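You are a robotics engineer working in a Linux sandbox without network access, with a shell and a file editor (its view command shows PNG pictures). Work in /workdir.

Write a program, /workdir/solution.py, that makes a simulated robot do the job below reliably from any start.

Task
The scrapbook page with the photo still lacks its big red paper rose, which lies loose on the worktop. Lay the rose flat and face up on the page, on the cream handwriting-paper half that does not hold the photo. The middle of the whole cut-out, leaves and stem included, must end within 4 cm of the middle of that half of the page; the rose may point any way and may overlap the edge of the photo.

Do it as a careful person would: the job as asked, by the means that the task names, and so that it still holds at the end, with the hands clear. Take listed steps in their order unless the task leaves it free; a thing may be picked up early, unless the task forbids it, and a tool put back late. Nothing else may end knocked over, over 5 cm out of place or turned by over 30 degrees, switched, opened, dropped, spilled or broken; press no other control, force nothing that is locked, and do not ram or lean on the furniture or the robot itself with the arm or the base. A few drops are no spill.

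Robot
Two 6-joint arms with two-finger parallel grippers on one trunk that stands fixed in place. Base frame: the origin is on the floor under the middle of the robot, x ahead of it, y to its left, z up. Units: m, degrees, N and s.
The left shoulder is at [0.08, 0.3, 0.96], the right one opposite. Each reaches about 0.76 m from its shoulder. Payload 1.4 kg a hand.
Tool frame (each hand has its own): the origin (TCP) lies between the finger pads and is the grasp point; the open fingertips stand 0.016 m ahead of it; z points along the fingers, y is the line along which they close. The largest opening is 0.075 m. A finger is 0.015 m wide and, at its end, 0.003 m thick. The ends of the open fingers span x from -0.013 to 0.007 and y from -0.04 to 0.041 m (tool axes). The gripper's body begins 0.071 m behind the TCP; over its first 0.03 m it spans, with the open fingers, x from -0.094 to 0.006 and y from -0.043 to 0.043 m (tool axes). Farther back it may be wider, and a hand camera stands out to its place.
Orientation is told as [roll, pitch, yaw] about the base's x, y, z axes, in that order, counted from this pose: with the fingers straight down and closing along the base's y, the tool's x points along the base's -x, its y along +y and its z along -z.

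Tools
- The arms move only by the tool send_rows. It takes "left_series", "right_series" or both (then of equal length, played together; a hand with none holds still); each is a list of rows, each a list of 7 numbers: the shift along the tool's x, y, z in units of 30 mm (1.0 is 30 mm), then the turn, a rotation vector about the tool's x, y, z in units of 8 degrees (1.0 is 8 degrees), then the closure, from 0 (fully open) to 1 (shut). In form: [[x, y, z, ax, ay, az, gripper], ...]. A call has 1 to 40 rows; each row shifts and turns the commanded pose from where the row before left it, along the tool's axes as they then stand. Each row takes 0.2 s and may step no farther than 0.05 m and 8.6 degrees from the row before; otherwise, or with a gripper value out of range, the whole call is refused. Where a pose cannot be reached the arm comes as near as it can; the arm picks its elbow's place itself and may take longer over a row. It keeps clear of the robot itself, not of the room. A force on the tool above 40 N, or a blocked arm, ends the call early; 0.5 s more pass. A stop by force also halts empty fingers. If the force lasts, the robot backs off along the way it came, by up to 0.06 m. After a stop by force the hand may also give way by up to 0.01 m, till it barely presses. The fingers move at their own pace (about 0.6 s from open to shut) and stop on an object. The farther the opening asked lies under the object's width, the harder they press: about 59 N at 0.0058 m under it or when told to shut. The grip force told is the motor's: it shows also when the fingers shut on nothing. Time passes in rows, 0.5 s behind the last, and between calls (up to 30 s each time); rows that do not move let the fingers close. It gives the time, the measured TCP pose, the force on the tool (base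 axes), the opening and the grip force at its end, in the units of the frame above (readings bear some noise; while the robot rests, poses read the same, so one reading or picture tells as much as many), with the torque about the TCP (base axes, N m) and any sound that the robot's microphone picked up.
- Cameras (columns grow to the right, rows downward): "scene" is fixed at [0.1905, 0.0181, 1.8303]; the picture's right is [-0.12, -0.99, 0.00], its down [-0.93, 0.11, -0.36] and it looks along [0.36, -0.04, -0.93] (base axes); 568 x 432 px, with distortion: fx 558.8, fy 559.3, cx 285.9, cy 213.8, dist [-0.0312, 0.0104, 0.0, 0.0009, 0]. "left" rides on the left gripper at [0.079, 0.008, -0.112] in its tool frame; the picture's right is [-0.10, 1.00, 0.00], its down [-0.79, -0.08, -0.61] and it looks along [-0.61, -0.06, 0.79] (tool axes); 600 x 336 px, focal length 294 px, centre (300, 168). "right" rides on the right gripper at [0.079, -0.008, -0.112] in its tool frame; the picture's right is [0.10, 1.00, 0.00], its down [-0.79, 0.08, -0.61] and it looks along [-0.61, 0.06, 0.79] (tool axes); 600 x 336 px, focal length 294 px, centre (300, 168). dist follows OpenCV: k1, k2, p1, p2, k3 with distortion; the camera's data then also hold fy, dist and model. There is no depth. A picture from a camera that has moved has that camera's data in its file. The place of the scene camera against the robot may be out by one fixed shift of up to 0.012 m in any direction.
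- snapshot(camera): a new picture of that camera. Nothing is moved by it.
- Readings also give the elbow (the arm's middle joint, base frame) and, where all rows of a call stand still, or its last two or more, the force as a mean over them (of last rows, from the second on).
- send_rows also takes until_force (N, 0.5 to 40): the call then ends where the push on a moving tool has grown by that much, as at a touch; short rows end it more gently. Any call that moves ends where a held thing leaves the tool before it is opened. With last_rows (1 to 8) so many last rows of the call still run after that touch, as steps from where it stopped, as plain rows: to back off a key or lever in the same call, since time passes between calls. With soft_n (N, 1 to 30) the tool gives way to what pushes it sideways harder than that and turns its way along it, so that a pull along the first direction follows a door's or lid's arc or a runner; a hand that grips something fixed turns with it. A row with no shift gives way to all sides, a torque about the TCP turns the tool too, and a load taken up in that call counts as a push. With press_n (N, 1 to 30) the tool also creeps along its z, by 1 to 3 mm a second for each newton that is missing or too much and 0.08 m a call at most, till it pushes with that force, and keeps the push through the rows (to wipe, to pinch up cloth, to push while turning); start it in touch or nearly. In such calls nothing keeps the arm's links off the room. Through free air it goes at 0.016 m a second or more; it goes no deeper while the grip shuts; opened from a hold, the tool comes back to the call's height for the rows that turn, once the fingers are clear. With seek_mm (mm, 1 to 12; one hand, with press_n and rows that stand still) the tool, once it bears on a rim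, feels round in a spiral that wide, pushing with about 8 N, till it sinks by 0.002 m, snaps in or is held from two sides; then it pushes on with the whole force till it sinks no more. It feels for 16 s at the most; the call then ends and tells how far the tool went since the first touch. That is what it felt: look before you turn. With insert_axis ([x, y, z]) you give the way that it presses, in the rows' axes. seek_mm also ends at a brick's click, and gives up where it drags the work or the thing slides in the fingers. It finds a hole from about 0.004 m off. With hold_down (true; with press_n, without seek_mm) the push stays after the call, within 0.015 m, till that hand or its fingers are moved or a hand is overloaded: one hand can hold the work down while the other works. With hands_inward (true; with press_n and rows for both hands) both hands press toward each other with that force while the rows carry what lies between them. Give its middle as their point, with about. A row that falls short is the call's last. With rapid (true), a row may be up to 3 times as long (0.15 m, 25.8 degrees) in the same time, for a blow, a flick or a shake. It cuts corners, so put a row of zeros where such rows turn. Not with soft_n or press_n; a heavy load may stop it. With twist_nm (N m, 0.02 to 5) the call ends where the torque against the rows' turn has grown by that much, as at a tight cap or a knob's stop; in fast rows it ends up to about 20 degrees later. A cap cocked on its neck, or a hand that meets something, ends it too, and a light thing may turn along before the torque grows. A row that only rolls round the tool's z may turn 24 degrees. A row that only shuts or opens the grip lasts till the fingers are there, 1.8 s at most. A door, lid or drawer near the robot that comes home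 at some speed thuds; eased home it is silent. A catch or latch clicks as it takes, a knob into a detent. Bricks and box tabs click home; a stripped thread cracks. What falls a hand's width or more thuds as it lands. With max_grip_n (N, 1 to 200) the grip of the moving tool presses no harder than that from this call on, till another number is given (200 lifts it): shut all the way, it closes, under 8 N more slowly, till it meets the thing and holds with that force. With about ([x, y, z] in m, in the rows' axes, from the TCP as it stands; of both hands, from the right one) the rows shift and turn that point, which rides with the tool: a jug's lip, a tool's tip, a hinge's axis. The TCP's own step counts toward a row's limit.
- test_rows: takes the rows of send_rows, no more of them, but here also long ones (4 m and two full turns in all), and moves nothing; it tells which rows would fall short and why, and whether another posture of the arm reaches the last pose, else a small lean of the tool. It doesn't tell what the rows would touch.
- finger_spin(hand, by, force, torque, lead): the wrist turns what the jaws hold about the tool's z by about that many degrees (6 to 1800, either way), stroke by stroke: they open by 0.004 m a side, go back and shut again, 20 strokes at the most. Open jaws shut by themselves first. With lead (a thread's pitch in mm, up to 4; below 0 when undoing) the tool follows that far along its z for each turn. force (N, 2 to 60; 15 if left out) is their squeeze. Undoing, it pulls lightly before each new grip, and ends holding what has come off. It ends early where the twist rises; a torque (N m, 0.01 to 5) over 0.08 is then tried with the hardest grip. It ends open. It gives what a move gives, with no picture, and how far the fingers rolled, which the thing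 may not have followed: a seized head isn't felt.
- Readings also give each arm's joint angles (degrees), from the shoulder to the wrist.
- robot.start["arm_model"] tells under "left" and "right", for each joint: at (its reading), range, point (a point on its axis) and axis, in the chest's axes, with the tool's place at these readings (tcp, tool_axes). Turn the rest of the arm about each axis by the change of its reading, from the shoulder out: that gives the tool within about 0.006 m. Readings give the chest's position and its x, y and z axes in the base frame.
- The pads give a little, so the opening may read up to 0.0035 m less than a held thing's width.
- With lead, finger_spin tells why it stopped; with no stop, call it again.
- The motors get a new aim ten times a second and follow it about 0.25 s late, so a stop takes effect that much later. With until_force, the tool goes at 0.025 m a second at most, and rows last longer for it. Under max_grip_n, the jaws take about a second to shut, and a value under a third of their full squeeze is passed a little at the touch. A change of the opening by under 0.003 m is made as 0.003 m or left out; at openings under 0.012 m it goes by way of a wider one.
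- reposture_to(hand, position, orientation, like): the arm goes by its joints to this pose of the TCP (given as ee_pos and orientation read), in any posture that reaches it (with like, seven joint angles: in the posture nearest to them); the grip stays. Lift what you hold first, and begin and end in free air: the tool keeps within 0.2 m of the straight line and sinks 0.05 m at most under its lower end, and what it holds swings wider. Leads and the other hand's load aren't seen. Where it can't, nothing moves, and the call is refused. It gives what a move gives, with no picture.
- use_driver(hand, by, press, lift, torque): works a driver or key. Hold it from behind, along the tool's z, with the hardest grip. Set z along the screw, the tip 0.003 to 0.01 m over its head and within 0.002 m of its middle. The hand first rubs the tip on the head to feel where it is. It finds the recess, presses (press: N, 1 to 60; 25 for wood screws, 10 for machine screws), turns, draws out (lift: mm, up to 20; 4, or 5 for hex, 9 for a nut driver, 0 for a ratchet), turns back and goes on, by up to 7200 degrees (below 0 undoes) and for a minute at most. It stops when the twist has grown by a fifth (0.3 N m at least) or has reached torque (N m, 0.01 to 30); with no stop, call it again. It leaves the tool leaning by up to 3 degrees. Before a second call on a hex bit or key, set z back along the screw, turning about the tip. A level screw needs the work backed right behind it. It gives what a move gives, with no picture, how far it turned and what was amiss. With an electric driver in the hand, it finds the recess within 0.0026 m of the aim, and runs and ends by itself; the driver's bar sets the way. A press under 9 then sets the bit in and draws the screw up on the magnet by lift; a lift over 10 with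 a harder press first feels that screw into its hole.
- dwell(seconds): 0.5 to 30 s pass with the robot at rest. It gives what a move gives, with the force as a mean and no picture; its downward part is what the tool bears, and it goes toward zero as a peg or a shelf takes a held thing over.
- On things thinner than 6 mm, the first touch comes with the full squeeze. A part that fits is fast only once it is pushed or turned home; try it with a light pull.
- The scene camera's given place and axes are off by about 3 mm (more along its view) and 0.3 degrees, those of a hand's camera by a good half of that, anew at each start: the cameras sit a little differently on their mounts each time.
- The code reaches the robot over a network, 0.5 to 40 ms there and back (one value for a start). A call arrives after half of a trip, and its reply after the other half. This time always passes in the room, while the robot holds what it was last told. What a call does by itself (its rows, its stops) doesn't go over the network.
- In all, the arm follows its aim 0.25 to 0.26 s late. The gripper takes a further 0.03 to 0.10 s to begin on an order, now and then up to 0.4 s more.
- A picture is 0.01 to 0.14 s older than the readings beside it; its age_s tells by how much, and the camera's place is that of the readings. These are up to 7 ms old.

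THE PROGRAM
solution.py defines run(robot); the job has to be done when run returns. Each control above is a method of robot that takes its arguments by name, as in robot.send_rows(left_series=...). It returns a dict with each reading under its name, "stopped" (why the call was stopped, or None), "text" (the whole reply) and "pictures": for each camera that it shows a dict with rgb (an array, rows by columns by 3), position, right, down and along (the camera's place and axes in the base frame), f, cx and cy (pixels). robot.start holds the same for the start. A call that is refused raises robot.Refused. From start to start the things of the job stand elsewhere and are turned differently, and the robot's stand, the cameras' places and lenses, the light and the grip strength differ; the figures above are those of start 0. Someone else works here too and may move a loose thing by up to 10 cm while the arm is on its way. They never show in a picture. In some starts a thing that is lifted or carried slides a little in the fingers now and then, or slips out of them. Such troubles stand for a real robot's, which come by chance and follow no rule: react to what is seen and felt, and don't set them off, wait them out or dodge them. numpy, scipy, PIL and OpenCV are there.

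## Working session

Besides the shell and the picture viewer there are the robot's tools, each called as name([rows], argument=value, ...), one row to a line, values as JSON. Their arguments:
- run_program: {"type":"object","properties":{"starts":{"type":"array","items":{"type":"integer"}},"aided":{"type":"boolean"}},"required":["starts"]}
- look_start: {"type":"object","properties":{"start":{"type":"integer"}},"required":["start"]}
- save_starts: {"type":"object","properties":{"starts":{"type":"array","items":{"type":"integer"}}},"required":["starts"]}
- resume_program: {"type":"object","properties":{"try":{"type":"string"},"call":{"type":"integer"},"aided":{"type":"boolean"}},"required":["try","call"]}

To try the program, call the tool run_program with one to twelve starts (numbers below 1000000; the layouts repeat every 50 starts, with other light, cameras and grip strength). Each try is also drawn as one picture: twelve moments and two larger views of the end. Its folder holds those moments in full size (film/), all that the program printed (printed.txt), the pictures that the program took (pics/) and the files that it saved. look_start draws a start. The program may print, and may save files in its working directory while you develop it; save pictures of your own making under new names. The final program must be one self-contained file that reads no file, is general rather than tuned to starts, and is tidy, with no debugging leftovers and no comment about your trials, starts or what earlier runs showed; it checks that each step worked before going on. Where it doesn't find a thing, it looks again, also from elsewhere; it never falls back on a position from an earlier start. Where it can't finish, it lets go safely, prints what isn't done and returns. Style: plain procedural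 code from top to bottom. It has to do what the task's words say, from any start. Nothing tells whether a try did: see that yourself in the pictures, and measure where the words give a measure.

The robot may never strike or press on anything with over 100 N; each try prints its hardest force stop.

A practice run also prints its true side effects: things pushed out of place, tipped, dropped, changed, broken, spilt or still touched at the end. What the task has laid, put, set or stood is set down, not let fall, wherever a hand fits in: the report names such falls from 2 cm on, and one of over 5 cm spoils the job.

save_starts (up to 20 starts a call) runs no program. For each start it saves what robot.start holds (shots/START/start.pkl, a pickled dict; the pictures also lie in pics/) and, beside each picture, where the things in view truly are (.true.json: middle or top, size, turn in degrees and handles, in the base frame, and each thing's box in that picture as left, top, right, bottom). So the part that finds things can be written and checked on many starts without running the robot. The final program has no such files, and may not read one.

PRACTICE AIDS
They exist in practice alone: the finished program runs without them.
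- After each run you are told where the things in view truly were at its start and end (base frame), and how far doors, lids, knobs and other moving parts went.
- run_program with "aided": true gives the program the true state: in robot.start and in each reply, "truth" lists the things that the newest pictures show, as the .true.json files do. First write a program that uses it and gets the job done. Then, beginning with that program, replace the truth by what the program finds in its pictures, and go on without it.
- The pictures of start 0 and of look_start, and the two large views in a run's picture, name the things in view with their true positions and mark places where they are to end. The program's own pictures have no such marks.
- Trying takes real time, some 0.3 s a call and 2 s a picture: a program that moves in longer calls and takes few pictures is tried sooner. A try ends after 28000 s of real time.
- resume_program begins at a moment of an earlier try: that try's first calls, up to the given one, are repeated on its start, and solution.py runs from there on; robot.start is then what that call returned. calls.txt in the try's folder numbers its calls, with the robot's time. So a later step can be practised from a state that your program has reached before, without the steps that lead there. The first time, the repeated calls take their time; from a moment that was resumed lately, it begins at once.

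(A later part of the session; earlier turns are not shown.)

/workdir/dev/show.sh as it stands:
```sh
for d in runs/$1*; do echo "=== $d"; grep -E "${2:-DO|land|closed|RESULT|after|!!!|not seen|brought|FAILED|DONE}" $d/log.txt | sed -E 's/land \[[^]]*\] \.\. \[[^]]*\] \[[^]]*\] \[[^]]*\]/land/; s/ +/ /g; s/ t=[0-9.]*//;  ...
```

run_program(starts=[14,19,18,30,31,28,16,36], aided=true)

```text
start 14: the program ran to its end; ended at 50 s after 41 calls; force stops 0; side effects: none; picture: runs/027_start14/film.png
truly, at the start (base frame, m): paper rose middle [0.646, -0.218, 0.903], turned -107.0 degrees; scrapbook page middle [0.62, 0.1, 0.9], turned -90.0 degrees; park photo middle [0.572, 0.058, 0.901], turned -90.0 degrees; foam square middle [0.733, 0.369, 0.901], turned -90.0 degrees; foam square middle [0.733, 0.381, 0.901], turned -90.0 degrees; foam square middle [0.733, 0.393, 0.901], turned -90.0 degrees; foam square middle [0.745, 0.331, 0.901], turned -90.0 degrees; foam square middle [0.745, 0.344, 0.901], turned -90.0 degrees; foam square middle [0.733, 0.406, 0.901], turned -90.0 degrees; foam square middle [0.745, 0.356, 0.901], turned -90.0 degrees; foam square middle [0.745, 0.369, 0.901], turned -90.0 degrees; top right drawer unit drawer middle [0.677, -0.5, 0.779], slid to 0.0 (shut 0.0, open 0.475); foam square middle [0.745, 0.381, 0.901], turned -90.0 degrees; foam square middle [0.745, 0.393, 0.901], turned -90.0 degrees; foam square middle [0.758, 0.307, 0.901], turned -90.0 degrees; foam square middle [0.758, 0.319, 0.901], turned -90.0 degrees
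truly, at the end (base frame, m): paper rose middle [0.622, 0.168, 0.903], turned -51.0 degrees; scrapbook page middle [0.621, 0.1, 0.9], turned -90.0 degrees; top right drawer unit drawer middle [0.677, -0.5, 0.779], slid to 0.0 (shut 0.0, open 0.475); foam square middle [0.733, 0.406, 0.901], turned -90.0 degrees; foam square middle [0.733, 0.393, 0.901], turned -90.0 degrees; foam square middle [0.733, 0.381, 0.901], turned -90.0 degrees; foam square middle [0.733, 0.369, 0.901], turned -90.0 degrees; foam square middle [0.745, 0.393, 0.901], turned -90.0 degrees; foam square middle [0.745, 0.381, 0.901], turned -90.0 degrees; foam square middle [0.745, 0.369, 0.901], turned -90.0 degrees; foam square middle [0.758, 0.406, 0.901], turned -90.0 degrees; foam square middle [0.758, 0.393, 0.901], turned -90.0 degrees; top left drawer unit drawer middle [0.677, 0.7, 0.779], slid to 0.0 (shut 0.0, open 0.475); foam square middle [0.745, 0.356, 0.901], turned -90.0 degrees; foam square middle [0.758, 0.381, 0.901], turned -90.0 degrees; foam square middle [0.745, 0.344, 0.901], turned -90.0 degrees
truly, parts that move: top right drawer unit drawer slides from 0 (shut) to 475 (open) mm: 0 at the start, 0 to 0 on the way, 0 at the end; second right drawer unit drawer slides from 0 (shut) to 475 (open) mm: 0 at the start, 0 to 0 on the way, 0 at the end; top left drawer unit drawer slides from 0 (shut) to 475 (open) mm: 0 at the start, 0 to 0 on the way, 0 at the end; top middle drawer unit drawer slides from 0 (shut) to 475 (open) mm: 0 at the start, 0 to 0 on the way, 0 at the end; second middle drawer unit drawer slides from 0 (shut) to 475 (open) mm: 0 at the start, 0 to 0 on the way, 0 at the end
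Done: the rose lies 5 mm from the middle of the page's free half.

start 19: the program ran to its end; ended at 89 s after 71 calls; force stops 0; side effects: none; picture: runs/027_start19/film.png
truly, at the start (base frame, m): paper rose middle [0.593, -0.26, 0.903], turned -25.0 degrees; scrapbook page middle [0.62, 0.1, 0.9], turned -90.0 degrees; park photo middle [0.572, 0.058, 0.901], turned -90.0 degrees; foam square middle [0.733, 0.369, 0.901], turned -90.0 degrees; foam square middle [0.733, 0.381, 0.901], turned -90.0 degrees; foam square middle [0.733, 0.393, 0.901], turned -90.0 degrees; foam square middle [0.745, 0.331, 0.901], turned -90.0 degrees; foam square middle [0.745, 0.344, 0.901], turned -90.0 degrees; foam square middle [0.733, 0.406, 0.901], turned -90.0 degrees; foam square middle [0.745, 0.356, 0.901], turned -90.0 degrees; foam square middle [0.745, 0.369, 0.901], turned -90.0 degrees; foam square middle [0.745, 0.381, 0.901], turned -90.0 degrees; top right drawer unit drawer middle [0.677, -0.5, 0.779], slid to 0.0 (shut 0.0, open 0.475); top middle drawer unit drawer middle [0.677, 0.1, 0.779], slid to 0.0 (shut 0.0, open 0.475); foam square middle [0.758, 0.307, 0.901], turned -90.0 degrees; foam square middle [0.758, 0.319, 0.901], turned -90.0 degrees
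truly, at the end (base frame, m): paper rose middle [0.616, 0.172, 0.904], turned -118.0 degrees; scrapbook page middle [0.621, 0.092, 0.9], turned -89.0 degrees; top right drawer unit drawer middle [0.677, -0.5, 0.779], slid to 0.0 (shut 0.0, open 0.475); foam square middle [0.733, 0.406, 0.901], turned -90.0 degrees; foam square middle [0.733, 0.393, 0.901], turned -90.0 degrees; foam square middle [0.733, 0.381, 0.901], turned -90.0 degrees; foam square middle [0.733, 0.369, 0.901], turned -90.0 degrees; foam square middle [0.745, 0.406, 0.901], turned -90.0 degrees; foam square middle [0.745, 0.381, 0.901], turned -90.0 degrees; foam square middle [0.745, 0.369, 0.901], turned -90.0 degrees; foam square middle [0.758, 0.406, 0.901], turned -90.0 degrees; foam square middle [0.758, 0.393, 0.901], turned -90.0 degrees; foam square middle [0.745, 0.356, 0.901], turned -90.0 degrees; foam square middle [0.758, 0.381, 0.901], turned -90.0 degrees; foam square middle [0.745, 0.344, 0.901], turned -90.0 degrees; foam square middle [0.758, 0.369, 0.901], turned -90.0 degrees
truly, parts that move: top right drawer unit drawer slides from 0 (shut) to 475 (open) mm: 0 at the start, 0 to 0 on the way, 0 at the end; top middle drawer unit drawer slides from 0 (shut) to 475 (open) mm: 0 at the start, 0 to 0 on the way, 0 at the end; second right drawer unit drawer slides from 0 (shut) to 475 (open) mm: 0 at the start, 0 to 0 on the way, 0 at the end; top left drawer unit drawer slides from 0 (shut) to 475 (open) mm: 0 at the start, 0 to 0 on the way, 0 at the end; second middle drawer unit drawer slides from 0 (shut) to 475 (open) mm: 0 at the start, 0 to 0 on the way, 0 at the end
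Done: the rose lies 6 mm from the middle of the page's free half.

start 18: the program ran to its end; ended at 123 s after 99 calls; force stops 0; side effects: none; picture: runs/027_start18/film.png
truly, at the start (base frame, m): paper rose middle [0.59, -0.318, 0.903], turned 83.0 degrees; scrapbook page middle [0.62, 0.05, 0.9], turned -90.0 degrees; park photo middle [0.572, 0.008, 0.901], turned -90.0 degrees; foam square middle [0.733, 0.319, 0.901], turned -90.0 degrees; foam square middle [0.733, 0.331, 0.901], turned -90.0 degrees; foam square middle [0.733, 0.343, 0.901], turned -90.0 degrees; foam square middle [0.733, 0.356, 0.901], turned -90.0 degrees; foam square middle [0.745, 0.294, 0.901], turned -90.0 degrees; foam square middle [0.745, 0.306, 0.901], turned -90.0 degrees; foam square middle [0.745, 0.281, 0.901], turned -90.0 degrees; foam square middle [0.745, 0.319, 0.901], turned -90.0 degrees; foam square middle [0.745, 0.331, 0.901], turned -90.0 degrees; foam square middle [0.745, 0.343, 0.901], turned -90.0 degrees; foam square middle [0.745, 0.356, 0.901], turned -90.0 degrees; foam square middle [0.758, 0.294, 0.901], turned -90.0 degrees; foam square middle [0.758, 0.306, 0.901], turned -90.0 degrees
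truly, at the end (base frame, m): paper rose middle [0.621, 0.115, 0.903], turned -50.0 degrees; scrapbook page middle [0.622, 0.048, 0.9], turned -90.0 degrees; top right drawer unit drawer middle [0.677, -0.55, 0.779], slid to 0.0 (shut 0.0, open 0.475); top left drawer unit drawer middle [0.677, 0.65, 0.779], slid to 0.0 (shut 0.0, open 0.475); foam square middle [0.733, 0.356, 0.901], turned -90.0 degrees; foam square middle [0.733, 0.343, 0.901], turned -90.0 degrees; foam square middle [0.733, 0.331, 0.901], turned -90.0 degrees; foam square middle [0.745, 0.356, 0.901], turned -90.0 degrees
truly, parts that move: top right drawer unit drawer slides from 0 (shut) to 475 (open) mm: 0 at the start, 0 to 0 on the way, 0 at the end; top left drawer unit drawer slides from 0 (shut) to 475 (open) mm: 0 at the start, 0 to 0 on the way, 0 at the end; top middle drawer unit drawer slides from 0 (shut) to 475 (open) mm: 0 at the start, 0 to 0 on the way, 0 at the end; second right drawer unit drawer slides from 0 (shut) to 475 (open) mm: 0 at the start, 0 to 0 on the way, 0 at the end; second middle drawer unit drawer slides from 0 (shut) to 475 (open) mm: 0 at the start, 0 to 0 on the way, 0 at the end
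Done: the rose lies 3 mm from the middle of the page's free half.

start 30: the program ran to its end; ended at 122 s after 97 calls; force stops 0; side effects: none; picture: runs/027_start30/film.png
truly, at the start (base frame, m): paper rose middle [0.588, -0.304, 0.903], turned 108.0 degrees; scrapbook page middle [0.62, 0.05, 0.9], turned -90.0 degrees; park photo middle [0.572, 0.008, 0.901], turned -90.0 degrees; top right drawer unit drawer middle [0.677, -0.55, 0.779], slid to 0.0 (shut 0.0, open 0.475); top middle drawer unit drawer middle [0.677, 0.05, 0.779], slid to 0.0 (shut 0.0, open 0.475); second right drawer unit drawer middle [0.677, -0.55, 0.635], slid to 0.0 (shut 0.0, open 0.475)
truly, at the end (base frame, m): paper rose middle [0.624, 0.117, 0.903], turned -50.0 degrees; scrapbook page middle [0.62, 0.05, 0.9], turned -90.0 degrees; top right drawer unit drawer middle [0.677, -0.55, 0.779], slid to 0.0 (shut 0.0, open 0.475); top left drawer unit drawer middle [0.677, 0.65, 0.779], slid to 0.0 (shut 0.0, open 0.475)
truly, parts that move: top right drawer unit drawer slides from 0 (shut) to 475 (open) mm: 0 at the start, 0 to 0 on the way, 0 at the end; top middle drawer unit drawer slides from 0 (shut) to 475 (open) mm: 0 at the start, 0 to 0 on the way, 0 at the end; second right drawer unit drawer slides from 0 (shut) to 475 (open) mm: 0 at the start, 0 to 0 on the way, 0 at the end; top left drawer unit drawer slides from 0 (shut) to 475 (open) mm: 0 at the start, 0 to 0 on the way, 0 at the end; second middle drawer unit drawer slides from 0 (shut) to 475 (open) mm: 0 at the start, 0 to 0 on the way, 0 at the end
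Done: the rose lies 6 mm from the middle of the page's free half.

start 31: the program ran to its end; ended at 21 s after 14 calls; force stops 0; side effects: none; picture: runs/027_start31/film.png
truly, at the start (base frame, m): paper rose middle [0.634, -0.413, 0.903], turned 24.0 degrees; scrapbook page middle [0.62, 0.0, 0.9], turned -90.0 degrees; foam square middle [0.733, 0.293, 0.901], turned -90.0 degrees; foam square middle [0.733, 0.281, 0.901], turned -90.0 degrees; foam square middle [0.733, 0.269, 0.901], turned -90.0 degrees; foam square middle [0.745, 0.269, 0.901], turned -90.0 degrees; foam square middle [0.745, 0.256, 0.901], turned -90.0 degrees; foam square middle [0.745, 0.244, 0.901], turned -90.0 degrees; foam square middle [0.745, 0.231, 0.901], turned -90.0 degrees; foam square middle [0.758, 0.256, 0.901], turned -90.0 degrees; foam square middle [0.758, 0.244, 0.901], turned -90.0 degrees; foam square middle [0.758, 0.231, 0.901], turned -90.0 degrees; foam square middle [0.758, 0.219, 0.901], turned -90.0 degrees; foam square middle [0.758, 0.207, 0.901], turned -90.0 degrees; foam square liner middle [0.77, 0.25, 0.9], turned -90.0 degrees; foam square middle [0.77, 0.231, 0.901], turned -90.0 degrees
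truly, at the end (base frame, m): paper rose middle [0.678, -0.499, 0.903], turned 23.0 degrees; scrapbook page middle [0.62, 0.0, 0.9], turned -90.0 degrees; top right drawer unit drawer middle [0.677, -0.6, 0.779], slid to 0.0 (shut 0.0, open 0.475); top left drawer unit drawer middle [0.677, 0.6, 0.779], slid to 0.0 (shut 0.0, open 0.475); foam square middle [0.733, 0.293, 0.901], turned -90.0 degrees
truly, parts that move: top left drawer unit drawer slides from 0 (shut) to 475 (open) mm: 0 at the start, 0 to 0 on the way, 0 at the end; top right drawer unit drawer slides from 0 (shut) to 475 (open) mm: 0 at the start, 0 to 0 on the way, 0 at the end; second right drawer unit drawer slides from 0 (shut) to 475 (open) mm: 0 at the start, 0 to 0 on the way, 0 at the end
The right hand missed or lost the rose (stem from above); looking again.
Not done: the rose is 572 mm from its place, and no hand gets it there.

start 28: the program ran to its end; ended at 84 s after 69 calls; force stops 0; side effects: none; picture: runs/027_start28/film.png
truly, at the start (base frame, m): paper rose middle [0.586, -0.258, 0.903], turned 131.0 degrees; scrapbook page middle [0.62, 0.1, 0.9], turned -90.0 degrees; park photo middle [0.572, 0.058, 0.901], turned -90.0 degrees; foam square middle [0.733, 0.369, 0.901], turned -90.0 degrees; foam square middle [0.733, 0.381, 0.901], turned -90.0 degrees; foam square middle [0.733, 0.393, 0.901], turned -90.0 degrees; foam square middle [0.745, 0.331, 0.901], turned -90.0 degrees; foam square middle [0.745, 0.344, 0.901], turned -90.0 degrees; foam square middle [0.733, 0.406, 0.901], turned -90.0 degrees; foam square middle [0.745, 0.356, 0.901], turned -90.0 degrees; foam square middle [0.745, 0.369, 0.901], turned -90.0 degrees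; foam square middle [0.745, 0.381, 0.901], turned -90.0 degrees; foam square middle [0.745, 0.393, 0.901], turned -90.0 degrees; foam square middle [0.758, 0.307, 0.901], turned -90.0 degrees; foam square middle [0.758, 0.319, 0.901], turned -90.0 degrees; top middle drawer unit drawer middle [0.677, 0.1, 0.779], slid to 0.0 (shut 0.0, open 0.475)
truly, at the end (base frame, m): paper rose middle [0.613, 0.177, 0.904], turned -134.0 degrees; scrapbook page middle [0.62, 0.1, 0.9], turned -90.0 degrees; foam square middle [0.733, 0.406, 0.901], turned -90.0 degrees; foam square middle [0.733, 0.393, 0.901], turned -90.0 degrees; foam square middle [0.733, 0.381, 0.901], turned -90.0 degrees; top right drawer unit drawer middle [0.677, -0.5, 0.779], slid to 0.0 (shut 0.0, open 0.475); foam square middle [0.733, 0.369, 0.901], turned -90.0 degrees; foam square middle [0.745, 0.406, 0.901], turned -90.0 degrees; foam square middle [0.745, 0.393, 0.901], turned -90.0 degrees; foam square middle [0.745, 0.381, 0.901], turned -90.0 degrees; foam square middle [0.745, 0.369, 0.901], turned -90.0 degrees; foam square middle [0.758, 0.406, 0.901], turned -90.0 degrees; foam square middle [0.758, 0.393, 0.901], turned -90.0 degrees; foam square middle [0.745, 0.356, 0.901], turned -90.0 degrees; foam square middle [0.758, 0.381, 0.901], turned -90.0 degrees; foam square middle [0.745, 0.344, 0.901], turned -90.0 degrees
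truly, parts that move: top middle drawer unit drawer slides from 0 (shut) to 475 (open) mm: 0 at the start, 0 to 0 on the way, 0 at the end; top right drawer unit drawer slides from 0 (shut) to 475 (open) mm: 0 at the start, 0 to 0 on the way, 0 at the end; second right drawer unit drawer slides from 0 (shut) to 475 (open) mm: 0 at the start, 0 to 0 on the way, 0 at the end; second middle drawer unit drawer slides from 0 (shut) to 475 (open) mm: 0 at the start, 0 to 0 on the way, 0 at the end
Done: the rose lies 3 mm from the middle of the page's free half.

start 16: the program ran to its end; ended at 100 s after 76 calls; force stops 0; side effects: none; picture: runs/027_start16/film.png
truly, at the start (base frame, m): paper rose middle [0.504, -0.274, 0.903], turned 34.0 degrees; scrapbook page middle [0.52, 0.05, 0.9], turned -90.0 degrees; park photo middle [0.472, 0.008, 0.901], turned -90.0 degrees; top right drawer unit drawer middle [0.577, -0.55, 0.779], slid to 0.0 (shut 0.0, open 0.475); foam square middle [0.633, 0.319, 0.901], turned -90.0 degrees; foam square middle [0.633, 0.331, 0.901], turned -90.0 degrees; foam square middle [0.645, 0.281, 0.901], turned -90.0 degrees; foam square middle [0.645, 0.294, 0.901], turned -90.0 degrees; foam square middle [0.645, 0.306, 0.901], turned -90.0 degrees; foam square middle [0.645, 0.319, 0.901], turned -90.0 degrees; top middle drawer unit drawer middle [0.577, 0.05, 0.779], slid to 0.0 (shut 0.0, open 0.475); foam square middle [0.645, 0.331, 0.901], turned -90.0 degrees; foam square middle [0.658, 0.257, 0.901], turned -90.0 degrees; foam square middle [0.658, 0.269, 0.901], turned -90.0 degrees; foam square middle [0.658, 0.281, 0.901], turned -90.0 degrees; foam square middle [0.658, 0.294, 0.901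], turned -90.0 degrees
truly, at the end (base frame, m): paper rose middle [0.513, 0.131, 0.904], turned -145.0 degrees; scrapbook page middle [0.52, 0.05, 0.9], turned -90.0 degrees; top right drawer unit drawer middle [0.577, -0.55, 0.779], slid to 0.0 (shut 0.0, open 0.475); foam square middle [0.633, 0.331, 0.901], turned -90.0 degrees; foam square middle [0.633, 0.319, 0.901], turned -90.0 degrees; foam square middle [0.645, 0.331, 0.901], turned -90.0 degrees; foam square middle [0.645, 0.319, 0.901], turned -90.0 degrees; foam square middle [0.658, 0.331, 0.901], turned -90.0 degrees; foam square middle [0.645, 0.306, 0.901], turned -90.0 degrees; foam square middle [0.658, 0.319, 0.901], turned -90.0 degrees; foam square middle [0.67, 0.331, 0.901], turned -90.0 degrees; foam square middle [0.645, 0.294, 0.901], turned -90.0 degrees; foam square middle [0.658, 0.306, 0.901], turned -90.0 degrees; foam square middle [0.67, 0.319, 0.901], turned -90.0 degrees; foam square middle [0.645, 0.281, 0.901], turned -90.0 degrees; foam square middle [0.658, 0.294, 0.901], turned -90.0 degrees
truly, parts that move: top right drawer unit drawer slides from 0 (shut) to 475 (open) mm: 0 at the start, 0 to 0 on the way, 0 at the end; top middle drawer unit drawer slides from 0 (shut) to 475 (open) mm: 0 at the start, 0 to 0 on the way, 0 at the end; top left drawer unit drawer slides from 0 (shut) to 475 (open) mm: 0 at the start, 0 to 0 on the way, 0 at the end; second right drawer unit drawer slides from 0 (shut) to 475 (open) mm: 0 at the start, 0 to 0 on the way, 0 at the end; second middle drawer unit drawer slides from 0 (shut) to 475 (open) mm: 0 at the start, 0 to 0 on the way, 0 at the end
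Done: the rose lies 5 mm from the middle of the page's free half.

start 36: the program ran to its end; ended at 93 s after 68 calls; force stops 0; side effects: none; picture: runs/027_start36/film.png
truly, at the start (base frame, m): paper rose middle [0.465, -0.23, 0.903], turned 38.0 degrees; scrapbook page middle [0.52, 0.1, 0.9], turned -90.0 degrees; park photo middle [0.472, 0.058, 0.901], turned -90.0 degrees; top middle drawer unit drawer middle [0.577, 0.1, 0.779], slid to 0.0 (shut 0.0, open 0.475); top right drawer unit drawer middle [0.577, -0.5, 0.779], slid to 0.0 (shut 0.0, open 0.475); foam square middle [0.633, 0.369, 0.901], turned -90.0 degrees; foam square middle [0.645, 0.331, 0.901], turned -90.0 degrees; foam square middle [0.645, 0.344, 0.901], turned -90.0 degrees; foam square middle [0.633, 0.381, 0.901], turned -90.0 degrees; foam square middle [0.645, 0.356, 0.901], turned -90.0 degrees; foam square middle [0.658, 0.307, 0.901], turned -90.0 degrees; foam square middle [0.633, 0.393, 0.901], turned -90.0 degrees; foam square middle [0.658, 0.319, 0.901], turned -90.0 degrees; foam square middle [0.645, 0.369, 0.901], turned -90.0 degrees; foam square middle [0.658, 0.331, 0.901], turned -90.0 degrees; foam square middle [0.633, 0.406, 0.901], turned -90.0 degrees
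truly, at the end (base frame, m): paper rose middle [0.516, 0.179, 0.904], turned -145.0 degrees; scrapbook page middle [0.52, 0.1, 0.9], turned -90.0 degrees; foam square middle [0.633, 0.406, 0.901], turned -90.0 degrees; top right drawer unit drawer middle [0.577, -0.5, 0.779], slid to 0.0 (shut 0.0, open 0.475); foam square middle [0.633, 0.393, 0.901], turned -90.0 degrees; foam square middle [0.633, 0.381, 0.901], turned -90.0 degrees; foam square middle [0.645, 0.406, 0.901], turned -90.0 degrees; foam square middle [0.633, 0.369, 0.901], turned -90.0 degrees; foam square middle [0.645, 0.393, 0.901], turned -90.0 degrees; foam square middle [0.645, 0.381, 0.901], turned -90.0 degrees; foam square middle [0.658, 0.406, 0.901], turned -90.0 degrees; foam square middle [0.645, 0.369, 0.901], turned -90.0 degrees; foam square middle [0.658, 0.393, 0.901], turned -90.0 degrees; foam square middle [0.645, 0.356, 0.901], turned -90.0 degrees; foam square middle [0.658, 0.381, 0.901], turned -90.0 degrees; foam square middle [0.67, 0.406, 0.901], turned -90.0 degrees
truly, parts that move: top middle drawer unit drawer slides from 0 (shut) to 475 (open) mm: 0 at the start, 0 to 0 on the way, 0 at the end; top right drawer unit drawer slides from 0 (shut) to 475 (open) mm: 0 at the start, 0 to 0 on the way, 0 at the end; second middle drawer unit drawer slides from 0 (shut) to 475 (open) mm: 0 at the start, 0 to 0 on the way, 0 at the end
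Done: the rose lies 3 mm from the middle of the page's free half.
```

```bash
cd /workdir && sh dev/show.sh 027 'DO|closed|!!!|not seen|over goal|FAILED|DONE|hover|eased|survey' 170; cat runs/027_start31/log.txt
```

```text
=== runs/027_start14
survey scene [652.6 -213.7 -106.9] [627. 100.1 -90.2] [(0.75, 1.0), (0.67, 1.0)] T[0.646, -0.218, 0.903] -107.0 tilt 0
DO right stem 5 heading -6.4 to [626.1 171.2] -50.0 True
 closed 6.6 [3.4 0.8 2.8]
 over goal [-0.8 19.4] -1.7 [(0.46, 1.0), (0.46, 1.0), (0.23, 1.0), (0.46, 1.0)] T[0.621, 0.154, 0.926] -51.0 tilt 1
 eased [-1.2 -0.8 15.9] [0.3, 0.9, -1.7]
survey scene [629.2 167.3 -51.1] [627.9 100.6 -90.2] [(0.66, 1.0), (0.66, 0.78)] T[0.622, 0.168, 0.903] -51.0 tilt 0
DONE 5.0 moves 1
=== runs/027_start16
survey scene [505.9 -257.2 34. ] [519.5 64.5 -89.8] [(0.73, 1.0), (0.65, 1.0)] T[0.504, -0.274, 0.903] 34.0 tilt 0
DO right stem from above 0 heading -45.5 to [427.4 -242.1] -175.0 False
 closed 6.5 [2.5 0.9 0.4]
 eased [0.8 3.3 3.3] [-2.6, -0.4, -0.7]
survey scene [421.2 -228.7 -176.7] [519.5 64.5 -89.8] [(0.71, 1.0), (0.65, 1.0)] T[0.419, -0.246, 0.903] -177.0 tilt 0
DO left stem 0 heading -76.2 to [514.4 142.1] -145.0 True
 closed 6.5 [2.3 0.3 1.6]
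 over goal [6. -14.3] -0.1 [(0.62, 1.0)] T[0.508, 0.141, 0.933] -146.0 tilt 2
 eased [1.1 1. -6.8] [-2.8, -0.3, -2.2]
survey scene [512.2 146.1 -144.9] [519.5 64.6 -89.8] [(0.64, 1.0), (0.62, 0.83)] T[0.513, 0.131, 0.904] -145.0 tilt 0
DONE 4.6 moves 2
=== runs/027_start18
survey scene [598.8 -312.8 83.3] [628.4 53.9 -90. ] [(0.76, 1.0), (0.65, 1.0)] T[0.59, -0.318, 0.903] 83.0 tilt 0
DO right top leaf 0 heading -46.7 to [536.3 -291.7] 170.0 False
 closed 29.8 [1.4 -1.6 -1.4]
 eased [-0.3 -0.2 4.9] [-3.0, 2.7, -1.4]
survey scene [544.3 -281.5 168.5] [628.4 53.9 -90. ] [(0.8, 1.0), (0.65, 1.0)] T[0.535, -0.287, 0.903] 168.0 tilt 0
DO right left leaves from the stem 0 heading 26.5 to [533.8 -294.6] -145.0 False
 closed 53.6 [1.6 -0. -2.2]
 eased [1.5 0.1 4.1] [-1.0, -0.3, -1.6]
survey scene [536.3 -291.7 -146.1] [628.4 53.9 -90. ] [(0.81, 1.0), (0.65, 1.0)] T[0.527, -0.297, 0.903] -146.0 tilt 0
DO right stem 0 heading -45.6 to [627.2 125. ] -50.0 True
 closed 6.5 [0.2 -0.7 -1. ]
 over goal [-8.2 7.8] -0.5 [(0.56, 1.0), (0.56, 1.0), (0.56, 1.0), (0.19, 1.0)] T[0.627, 0.115, 0.923] -51.0 tilt 1
 eased [-3.1 1.3 12.1] [-3.4, -2.8, -2.1]
survey scene [628.6 119.5 -50.1] [630.3 51.6 -89.6] [(0.65, 1.0), (0.62, 0.79)] T[0.621, 0.115, 0.903] -50.0 tilt 0
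DONE 3.2 moves 3
=== runs/027_start19
survey scene [596.8 -251.1 -25.2] [625.2 108.4 -90.2] [(0.82, 1.0), (0.66, 1.0)] T[0.593, -0.26, 0.903] -25.0 tilt 0
DO right stem 0 heading 75.3 to [529.4 -200.2] -140.0 False
 closed 6.4 [-0.1 1. -1.5]
 eased [-1.2 -1.7 0.2] [0.6, 0.1, -0.4]
survey scene [533.4 -189.5 -138.4] [625.2 108.4 -90.2] [(0.83, 1.0), (0.67, 1.0)] T[0.528, -0.199, 0.903] -138.0 tilt 0
DO left stem 0 heading -37.9 to [620.4 183.8] -120.0 True
 closed 6.6 [1.5 0.4 0.2]
 over goal [1.8 -9.3] 0.1 [(0.67, 1.0)] T[0.614, 0.182, 0.924] -120.0 tilt 1
 eased [1.5 0.2 1.7] [-0.9, -1.0, -2.3]
survey scene [621.6 181.2 -118.2] [626. 99.8 -89. ] [(0.64, 1.0), (0.61, 0.81)] T[0.616, 0.172, 0.904] -118.0 tilt 0
DONE 6.4 moves 2
=== runs/027_start28
survey scene [590.9 -250.8 130.8] [623.4 104.8 -89.7] [(0.83, 1.0), (0.68, 1.0)] T[0.586, -0.258, 0.903] 131.0 tilt 0
DO right top leaf 0 heading 0.8 to [530.6 -202.9] -160.0 False
 closed 29.7 [3.5 0.7 -1.2]
 eased [1. 0.2 -2.7] [-4.9, 1.1, -3.8]
survey scene [537.6 -198. -161.6] [623.4 104.8 -89.7] [(0.82, 1.0), (0.68, 1.0)] T[0.533, -0.205, 0.903] -162.0 tilt 0
DO left stem 5 heading -61.1 to [618.1 181.1] -130.0 True
 closed 6.7 [2.4 -1.1 1.3]
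 over goal [7.4 -0.1] -3.1 [(0.54, 1.0), (0.54, 1.0), (0.55, 1.0), (0.26, 1.0)] T[0.605, 0.176, 0.926] -134.0 tilt 1
 eased [1.8 0.4 9.9] [3.1, 0.5, -1.3]
survey scene [615.7 182.5 -133.4] [623.3 104.8 -89.7] [(0.65, 1.0), (0.64, 0.82)] T[0.613, 0.177, 0.904] -134.0 tilt 0
DONE 2.6 moves 2
=== runs/027_start30
survey scene [599.6 -304.8 107.4] [631.4 47.3 -90.1] [(0.79, 1.0), (0.61, 0.93)] T[0.588, -0.304, 0.903] 108.0 tilt 0
DO right top leaf 0 heading -22.6 to [538.3 -298. ] 170.0 False
 closed 29.9 [0.9 -0.5 -0.9]
 eased [0.6 0.6 -3.1] [-4.2, 2.2, -1.4]
survey scene [551.8 -298.8 167.4] [631.4 47.3 -90.1] [(0.79, 1.0), (0.61, 0.93)] T[0.54, -0.299, 0.903] 167.0 tilt 0
DO right left leaves from the stem 0 heading 25.4 to [535.8 -300.9] -145.0 False
 closed 53.5 [1.1 1.1 0.7]
 eased [1.2 -1. -2.4] [-0.9, 0.0, -0.9]
survey scene [543.5 -305.1 -146.2] [631.4 47.3 -90.1] [(0.81, 1.0), (0.61, 0.93)] T[0.532, -0.305, 0.903] -146.0 tilt 0
DO right stem 0 heading -45.7 to [630.5 118.4] -50.0 True
 closed 6.6 [1.6 -0.8 -0.6]
 over goal [-3.7 5.7] 0.4 [(0.59, 0.95), (0.15, 0.95), (0.24, 0.95), (0.12, 0.94)] T[0.623, 0.115, 0.93] -50.0 tilt 1
 eased [0.7 0.5 1.4] [-5.3, -4.5, -2.7]
survey scene [635.4 114.3 -49.8] [631.5 47.4 -90.2] [(0.6, 0.94), (0.58, 0.74), (0.58, 0.74), (0.19, 0.86), (0.58, 0.74)] T[0.624, 0.117, 0.903] -50.0 tilt 0
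DONE 6.4 moves 3
=== runs/027_start31
survey scene [640.8 -406.3 24.2] [627.1 3.7 -90.1] [(0.7, 1.0), (0.66, 1.0)] T[0.634, -0.413, 0.903] 24.0 tilt 0
DO right stem from above 10 heading -55.3 to [540. -309.9] 5.0 False
 hover 10 -16.6
 FAILED 26.3 T[0.678, -0.499, 0.903] 23.0 tilt 0
survey scene [685.4 -492.6 23. ] [627.1 3.7 -90.1] [(0.73, 1.0), (0.66, 1.0)] T[0.678, -0.499, 0.903] 23.0 tilt 0
=== runs/027_start36
survey scene [460.3 -233.4 38.3] [516.5 94.7 -90.2] [(0.74, 1.0), (0.64, 1.0)] T[0.465, -0.23, 0.903] 38.0 tilt 0
DO right stem from above 0 heading -41.2 to [422.1 -210.9] 180.0 False
 closed 6.6 [1.7 -0.8 0.1]
 eased [0.2 3.3 2. ] [-5.0, -0.9, -0.6]
survey scene [419.6 -227. -179.7] [516.5 94.7 -90.2] [(0.72, 1.0), (0.64, 1.0)] T[0.424, -0.224, 0.903] -180.0 tilt 0
DO left stem 0 heading -79.2 to [512.1 172.3] -145.0 True
 closed 6.5 [0.9 -0. 0.3]
 over goal [5.9 7.3] -0.1 [(0.65, 1.0)] T[0.508, 0.169, 0.93] -145.0 tilt 2
 eased [1. 1.1 -2.7] [0.0, -2.0, -2.1]
survey scene [512.9 174.8 -144.9] [516.5 94.7 -90.3] [(0.65, 1.0), (0.6, 0.82), (0.6, 0.82), (0.1, 0.84), (0.24, 0.89)] T[0.516, 0.179, 0.904] -145.0 tilt 0
DONE 2.7 moves 2
survey scene [ 640.8 -406.3   24.2] [627.1   3.7 -90.1] [(0.7, 1.0), (0.66, 1.0)] T[0.634, -0.413, 0.903] 24.0 tilt 0 t=8.0
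DO right stem from above 10 heading -55.3 to [ 540.  -309.9] 5.0 False
   high chg 10.3 tip [-139.     9.5   60.8] tilt [-0.1 -2.1] [(0.72, 0.86)] T[0.634, -0.413, 0.903] 24.0 tilt 0 t=12.8
   low chg 101.0 tip [-154.3   17.4   33.4] tilt [-0.6 -2.4] [(0.16, 0.41), (0.71, 0.86)] T[0.678, -0.499, 0.903] 23.0 tilt 0 t=15.2
   high chg 18.1 tip [-145.6   -8.7   62.3] tilt [-1.2 -3.9] [(0.11, 0.69), (0.71, 0.9)] T[0.678, -0.499, 0.903] 23.0 tilt 0 t=17.1
   hover 10 -16.6
   FAILED 26.3 T[0.678, -0.499, 0.903] 23.0 tilt 0 t=17.1
survey scene [ 685.4 -492.6   23. ] [627.1   3.7 -90.1] [(0.73, 1.0), (0.66, 1.0)] T[0.678, -0.499, 0.903] 23.0 tilt 0 t=20.8
```

View /workdir/runs/027_start31/film.png

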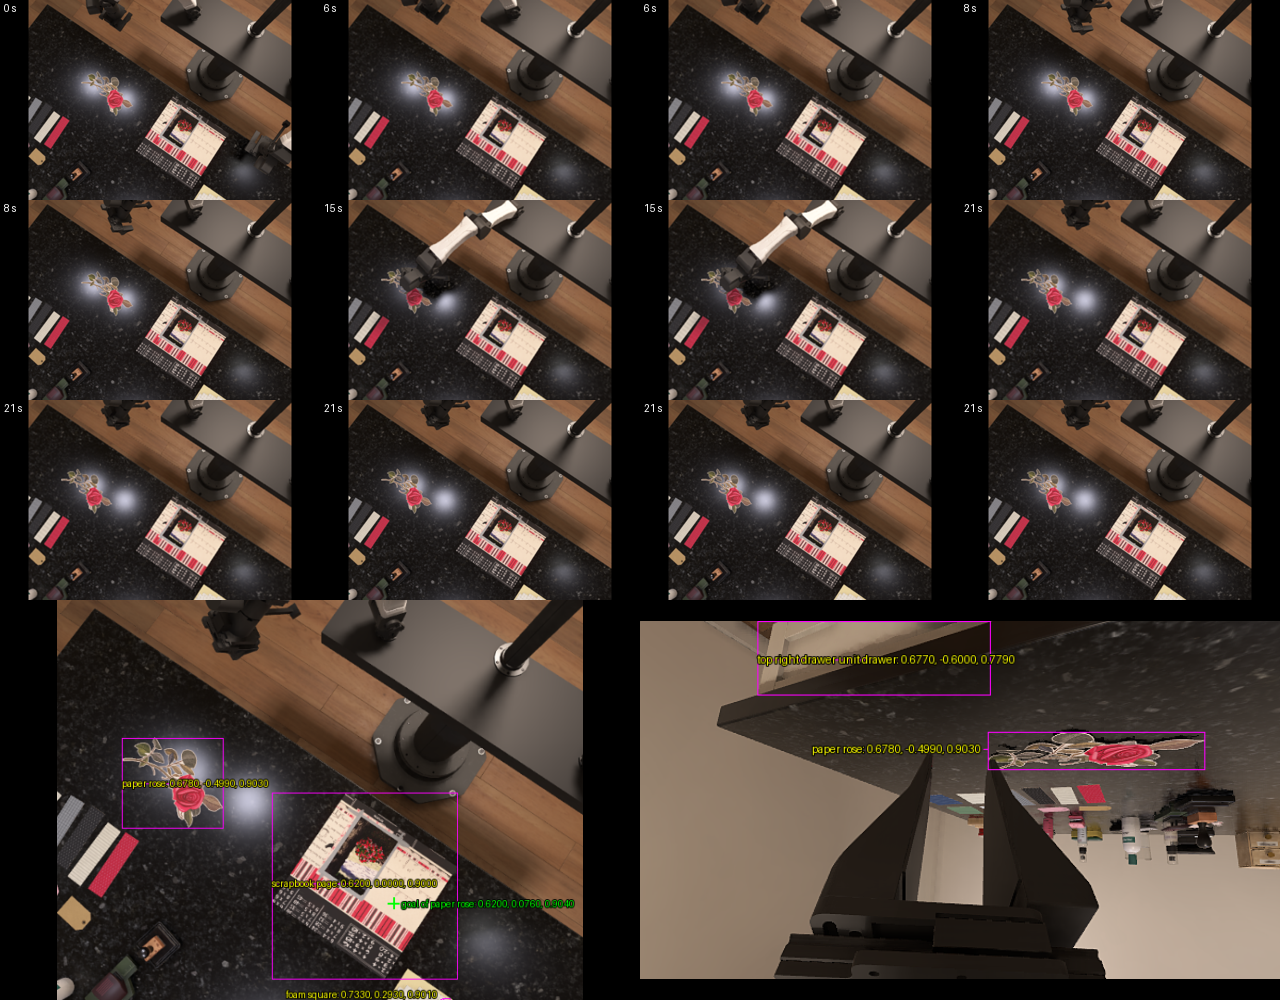

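```bash
cd /workdir && grep -E "land|lifted|brought|eased" runs/027_start14/log.txt runs/027_start18/log.txt runs/027_start28/log.txt | cut -c1-260; cat runs/027_start31/calls.txt | cut -c1-120; cat dev/t_plan.py; sed -n 385,405p solution.py; cat dev/t_cover.py
```

```text
runs/027_start14/log.txt:   land [-1.1, 1.6, 6.9, -9.1] .. [1.3, 0.2, 3.0, 9.5] [1.4, 0.2, 2.9, 11.9] [1.1, 0.5, 2.8, 14.3] [1.1, 0.6, 2.8, 16.8] [1.7, 2.0, 7.6]
runs/027_start14/log.txt:   lifted [-2.5  0.5 13.3]
runs/027_start14/log.txt:   brought T[0.621, 0.154, 0.926] -51.0 tilt 1 t=34.9 6.6 [-1.   1.8 26.9] [-1.9, -1.0, 0.1]
runs/027_start14/log.txt:   land [0.0, -0.0, 36.2, 4.9] .. [-0.1, 0.9, 15.1, 7.8] [2.9, 0.2, 15.0, 11.7] [6.0, -0.6, 15.3, 16.0] [5.7, -0.7, 15.5, 20.2] [6.7, 6.6, 4.5]
runs/027_start14/log.txt:   eased [-1.2 -0.8 15.9] [0.3, 0.9, -1.7]
runs/027_start18/log.txt:   land [-0.1, 0.9, 19.3, 3.3] .. [-0.1, -0.2, 3.3, 5.8] [0.5, 0.0, 0.0, 5.0] [0.4, 0.7, -0.6, 6.9] [0.6, 0.5, -0.7, 9.3] [0.4, 1.9, 6.0]
runs/027_start18/log.txt:   lifted [-2.5 -1.   8.6]
runs/027_start18/log.txt:   brought T[0.536, -0.288, 0.923] 168.0 tilt 2 t=35.2 29.8 [-1.1  2.1 15.4] [-4.4, 3.4, -1.8]
runs/027_start18/log.txt:   land [-0.0, 0.0, 20.4, 0.4] .. [0.4, -1.0, 9.2, 5.2] [-0.3, 0.4, 4.8, 4.8] [0.4, -0.5, 4.2, 6.7] [0.9, -1.8, 4.1, 9.1] [0.6, -0.6, 3.7]
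runs/027_start18/log.txt:   eased [-0.3 -0.2  4.9] [-3.0, 2.7, -1.4]
runs/027_start18/log.txt:   land [-0.4, -1.5, 20.8, 4.8] .. [-0.0, 0.2, 2.1, 8.6] [-0.3, 0.5, -0.8, 8.2] [1.0, 0.2, -1.9, 9.6] [1.0, 0.1, -2.1, 11.9] [0.9, -0.3, 4.5]
runs/027_start18/log.txt:   lifted [-0.7  0.4 20. ]
runs/027_start18/log.txt:   brought T[0.526, -0.297, 0.919] -146.0 tilt 2 t=69.6 53.6 [-0.3  1.1 10. ] [-3.6, 0.7, -2.8]
runs/027_start18/log.txt:   land [0.0, 0.0, 17.0, -4.9] .. [-0.2, -0.3, 3.7, 0.3] [0.1, -0.8, 3.5, 2.6] [1.2, -0.4, 3.6, 5.1] [1.6, -0.2, 3.5, 7.6] [4.9, -1.3, 4.9]
runs/027_start18/log.txt:   eased [1.5 0.1 4.1] [-1.0, -0.3, -1.6]
runs/027_start18/log.txt:   land [0.7, 1.3, 11.7, -4.3] .. [0.1, -0.1, -0.6, 1.4] [0.0, -0.0, -0.9, 3.6] [0.1, -0.1, -1.0, 6.0] [0.1, 0.0, -0.9, 8.6] [3.5, 3.9, 5.2]
runs/027_start18/log.txt:   lifted [-0.8 -2.2 13.5]
runs/027_start18/log.txt:   brought T[0.627, 0.115, 0.923] -51.0 tilt 1 t=108.6 6.5 [-1.  -0.2 26.1] [-8.0, -5.3, -2.7]
runs/027_start18/log.txt:   land [0.0, -0.0, 28.9, 3.0] .. [0.5, -0.3, 14.3, 8.5] [1.6, 0.3, 11.3, 9.4] [5.9, -0.7, 11.4, 13.5] [5.7, -1.3, 11.9, 18.1] [6.4, 4.7, 4.6]
runs/027_start18/log.txt:   eased [-3.1  1.3 12.1] [-3.4, -2.8, -2.1]
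runs/027_start28/log.txt:   land [-1.5, 2.1, 16.7, 0.7] .. [0.3, 0.1, 1.3, 6.3] [0.3, 0.5, -1.2, 6.3] [0.5, 0.0, -1.4, 8.6] [0.6, 0.2, -1.5, 11.0] [0.1, 0.9, 6.5]
runs/027_start28/log.txt:   lifted [-0.7  1.   6.7]
runs/027_start28/log.txt:   brought T[0.532, -0.205, 0.909] -162.0 tilt 2 t=30.7 29.7 [-1.5  0.4 18.1] [-9.2, 3.4, -2.2]
runs/027_start28/log.txt:   land [-0.0, 0.0, 6.3, 3.1] .. [-0.2, -0.9, 1.5, 5.8] [0.3, -0.0, -3.1, 3.7] [0.2, 0.0, -3.1, 6.2] [1.1, 0.3, -3.2, 8.6] [0.7, -0.7, 3.5]
runs/027_start28/log.txt:   eased [ 1.   0.2 -2.7] [-4.9, 1.1, -3.8]
runs/027_start28/log.txt:   land [-1.9, 0.3, 6.5, -9.5] .. [0.3, -1.2, 2.1, 3.6] [0.0, 0.4, 1.7, 5.7] [0.3, -0.1, 1.5, 8.0] [0.5, -0.4, 1.2, 10.2] [6.0, -3.9, 5.7]
runs/027_start28/log.txt:   lifted [-0.2  1.1  2.7]
runs/027_start28/log.txt:   brought T[0.605, 0.176, 0.926] -134.0 tilt 1 t=69.1 6.5 [-0.8 -2.7 16. ] [1.5, 0.3, -0.1]
runs/027_start28/log.txt:   land [-0.0, 0.0, 37.6, 1.1] .. [-0.2, -0.6, 11.3, 6.8] [1.1, 1.0, 8.7, 8.2] [3.9, 1.1, 9.0, 12.5] [4.8, 3.3, 9.2, 16.7] [2.9, 0.0, 4.5]
runs/027_start28/log.txt:   eased [1.8 0.4 9.9] [3.1, 0.5, -1.3]
1 1.7 s send_rows
2 4.0 s send_rows
3 5.6 s send_rows
4 8.0 s send_rows
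5 8.0 s snapshot
6 12.8 s send_rows
7 12.9 s snapshot
8 15.2 s send_rows
9 15.2 s snapshot
10 17.1 s send_rows
11 17.1 s snapshot
12 18.8 s send_rows
13 20.8 s send_rows
14 20.8 s snapshot
import json,time,collections
exec(''.join(open(f'dev/{p}.py').read() for p in ('p1_head','p0_dev','p2_vision','p3_motion','p4_plan')))
for s in range(40):
    t=json.load(open(f'/workdir/shots/{s}/pics/000_scene.true.json'))['things']
    r=[x for x in t if x['name']=='paper rose'][0]; p=[x for x in t if x['name']=='scrapbook page'][0]
    rose=flat_pose(*r['centre'][:2],0.904,r['yaw']); page=flat_pose(*p['centre'][:2],0.901,-90); out=f"{s} {r['centre'][:2]} {r['yaw']} {p['centre'][:2]}:"
    for i in range(6):
        if gap(rose@shift(*MIDDLE),goal_of(page))<CLOSE_ENOUGH: break
        t0=time.time(); pl=plan_move(rose,page,Counter()); dt=time.time()-t0
        if pl is None: out+=' NONE'; break
        h,n,ex,tg,op=pl; sk=0
        m0=reach_margin(h,tool_over(rose@grip_spot(n)@turn(0,0,sk)@shift(0,0,0.022)@turn(0,-ex,0))); m1=reach_margin(h,tool_over(tg@grip_spot(n)@shift(0,0,0.022)@turn(0,-ex,0)))
        out+=f" [{h[0]} {n[:5]}{n[5:][-5:]}+{ex} h{yaw_of(rose@grip_spot(n))+sk:.0f}>{yaw_of(tg@grip_spot(n)):.0f} m{m0*1000:.0f}/{m1*1000:.0f} d{gap(tg@shift(*MIDDLE),goal_of(page))*1000:.0f}]"; rose=tg
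    print(out)
print(dt)


def set_opening(bot, hand, opening, **options):
    bot["closure"][hand] = 1 - opening / FULL_OPENING
    follow(bot, hand, [bot["aim"][hand]] * 3, **options)
    return bot["reading"][hand + "_width"]


def look(bot, camera):
    reply = bot["robot"].snapshot(camera=camera)
    bot["reading"]["truth"] = reply.get("truth", [])  # DEV
    view = take_view(reply["pictures"][camera])
    if camera in SIDE:
        hide_fingers(view, measured(bot, camera), bot["reading"][camera + "_width"])
    return view


def reach_margin(hand, tools):
    """How far each of these tool poses lies within the arm's reach and joint ranges (a degree counts as 2 mm)."""
    wrist = (tools @ WRIST_IN_TOOL)[..., :3] - SHOULDER[hand]
    radius = np.hypot(wrist[..., 0], wrist[..., 1])
import json
exec(''.join(open(f'dev/{p}.py').read() for p in ('p1_head','p0_dev','p2_vision','p3_motion')))
rng=np.random.default_rng(0); P=[]
for s in range(40):
    t=json.load(open(f'/workdir/shots/{s}/pics/000_scene.true.json'))['things']
    r=[x for x in t if x['name']=='paper rose'][0]['centre']
    for k in range(300):
        a=rng.uniform(0,6.283); d=rng.uniform(.05,.1)*(rng.random()<0.3)
        P.append(turned_about([r[0],r[1],.9],turn(*rng.normal(size=2)*2,0))@flat_pose(r[0]+d*np.cos(a)+rng.normal()*.007,r[1]+d*np.sin(a),0.904,rng.uniform(0,360)))
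P=np.array(P)
G={'stem':(-31.2,-115,100.5),'SA':(-31.7,-112,280.5),'LL':(-67.5,-76,38),'TL':(31,102,230),'LL218':(-67.5,-76,218),'TL50':(31,102,50),'TL245':(31,102,245),'TL216':(33,104,216),'TL255':(31,102,255),
 'SA+':(-32.4,-108,280.5),'SA292':(-32,-110,292),'LL26':(-70,-78,26),'stem112':(-31.2,-115,112),'TT':(-9,-48.3,195),'TR':(-12,-49.2,16)}
def cover(leans,m=0.003):
    return {n:np.max([reach_margin(h,P@flat_pose(x/1000,y/1000,-0.004,a)@tool_over(shift(0,0,0.012)@turn(0,40-L,0))) for h in SIDE for L in leans],0)>m for n,(x,y,a) in G.items()}
base=['stem','SA','LL','TL']
for leans in ((40,),(40,46),(40,48),(40,50),(30,35,40,48),(20,30,40,48)):
    ok=cover(leans)
    f=lambda names:round(100*(1-np.any([ok[n] for n in names],0).mean()),1)
    print(leans,'base',f(base),{n:float(f(base+[n])) for n in G if n not in base},'all',f(G))
ok=cover((40,48))
for names in (base,base+['LL218'],base+['LL218','TL245','TL216'],base+['LL218','TL245','TL216','SA292','LL26','stem112']):
    bad=P[~np.any([ok[n] for n in names],0)]; print(names,len(bad)/120,np.histogram([yaw_of(b)%360 for b in bad],np.arange(0,361,20))[0],np.percentile(bad[:,0,3],[5,25,50,75]).round(3))
```

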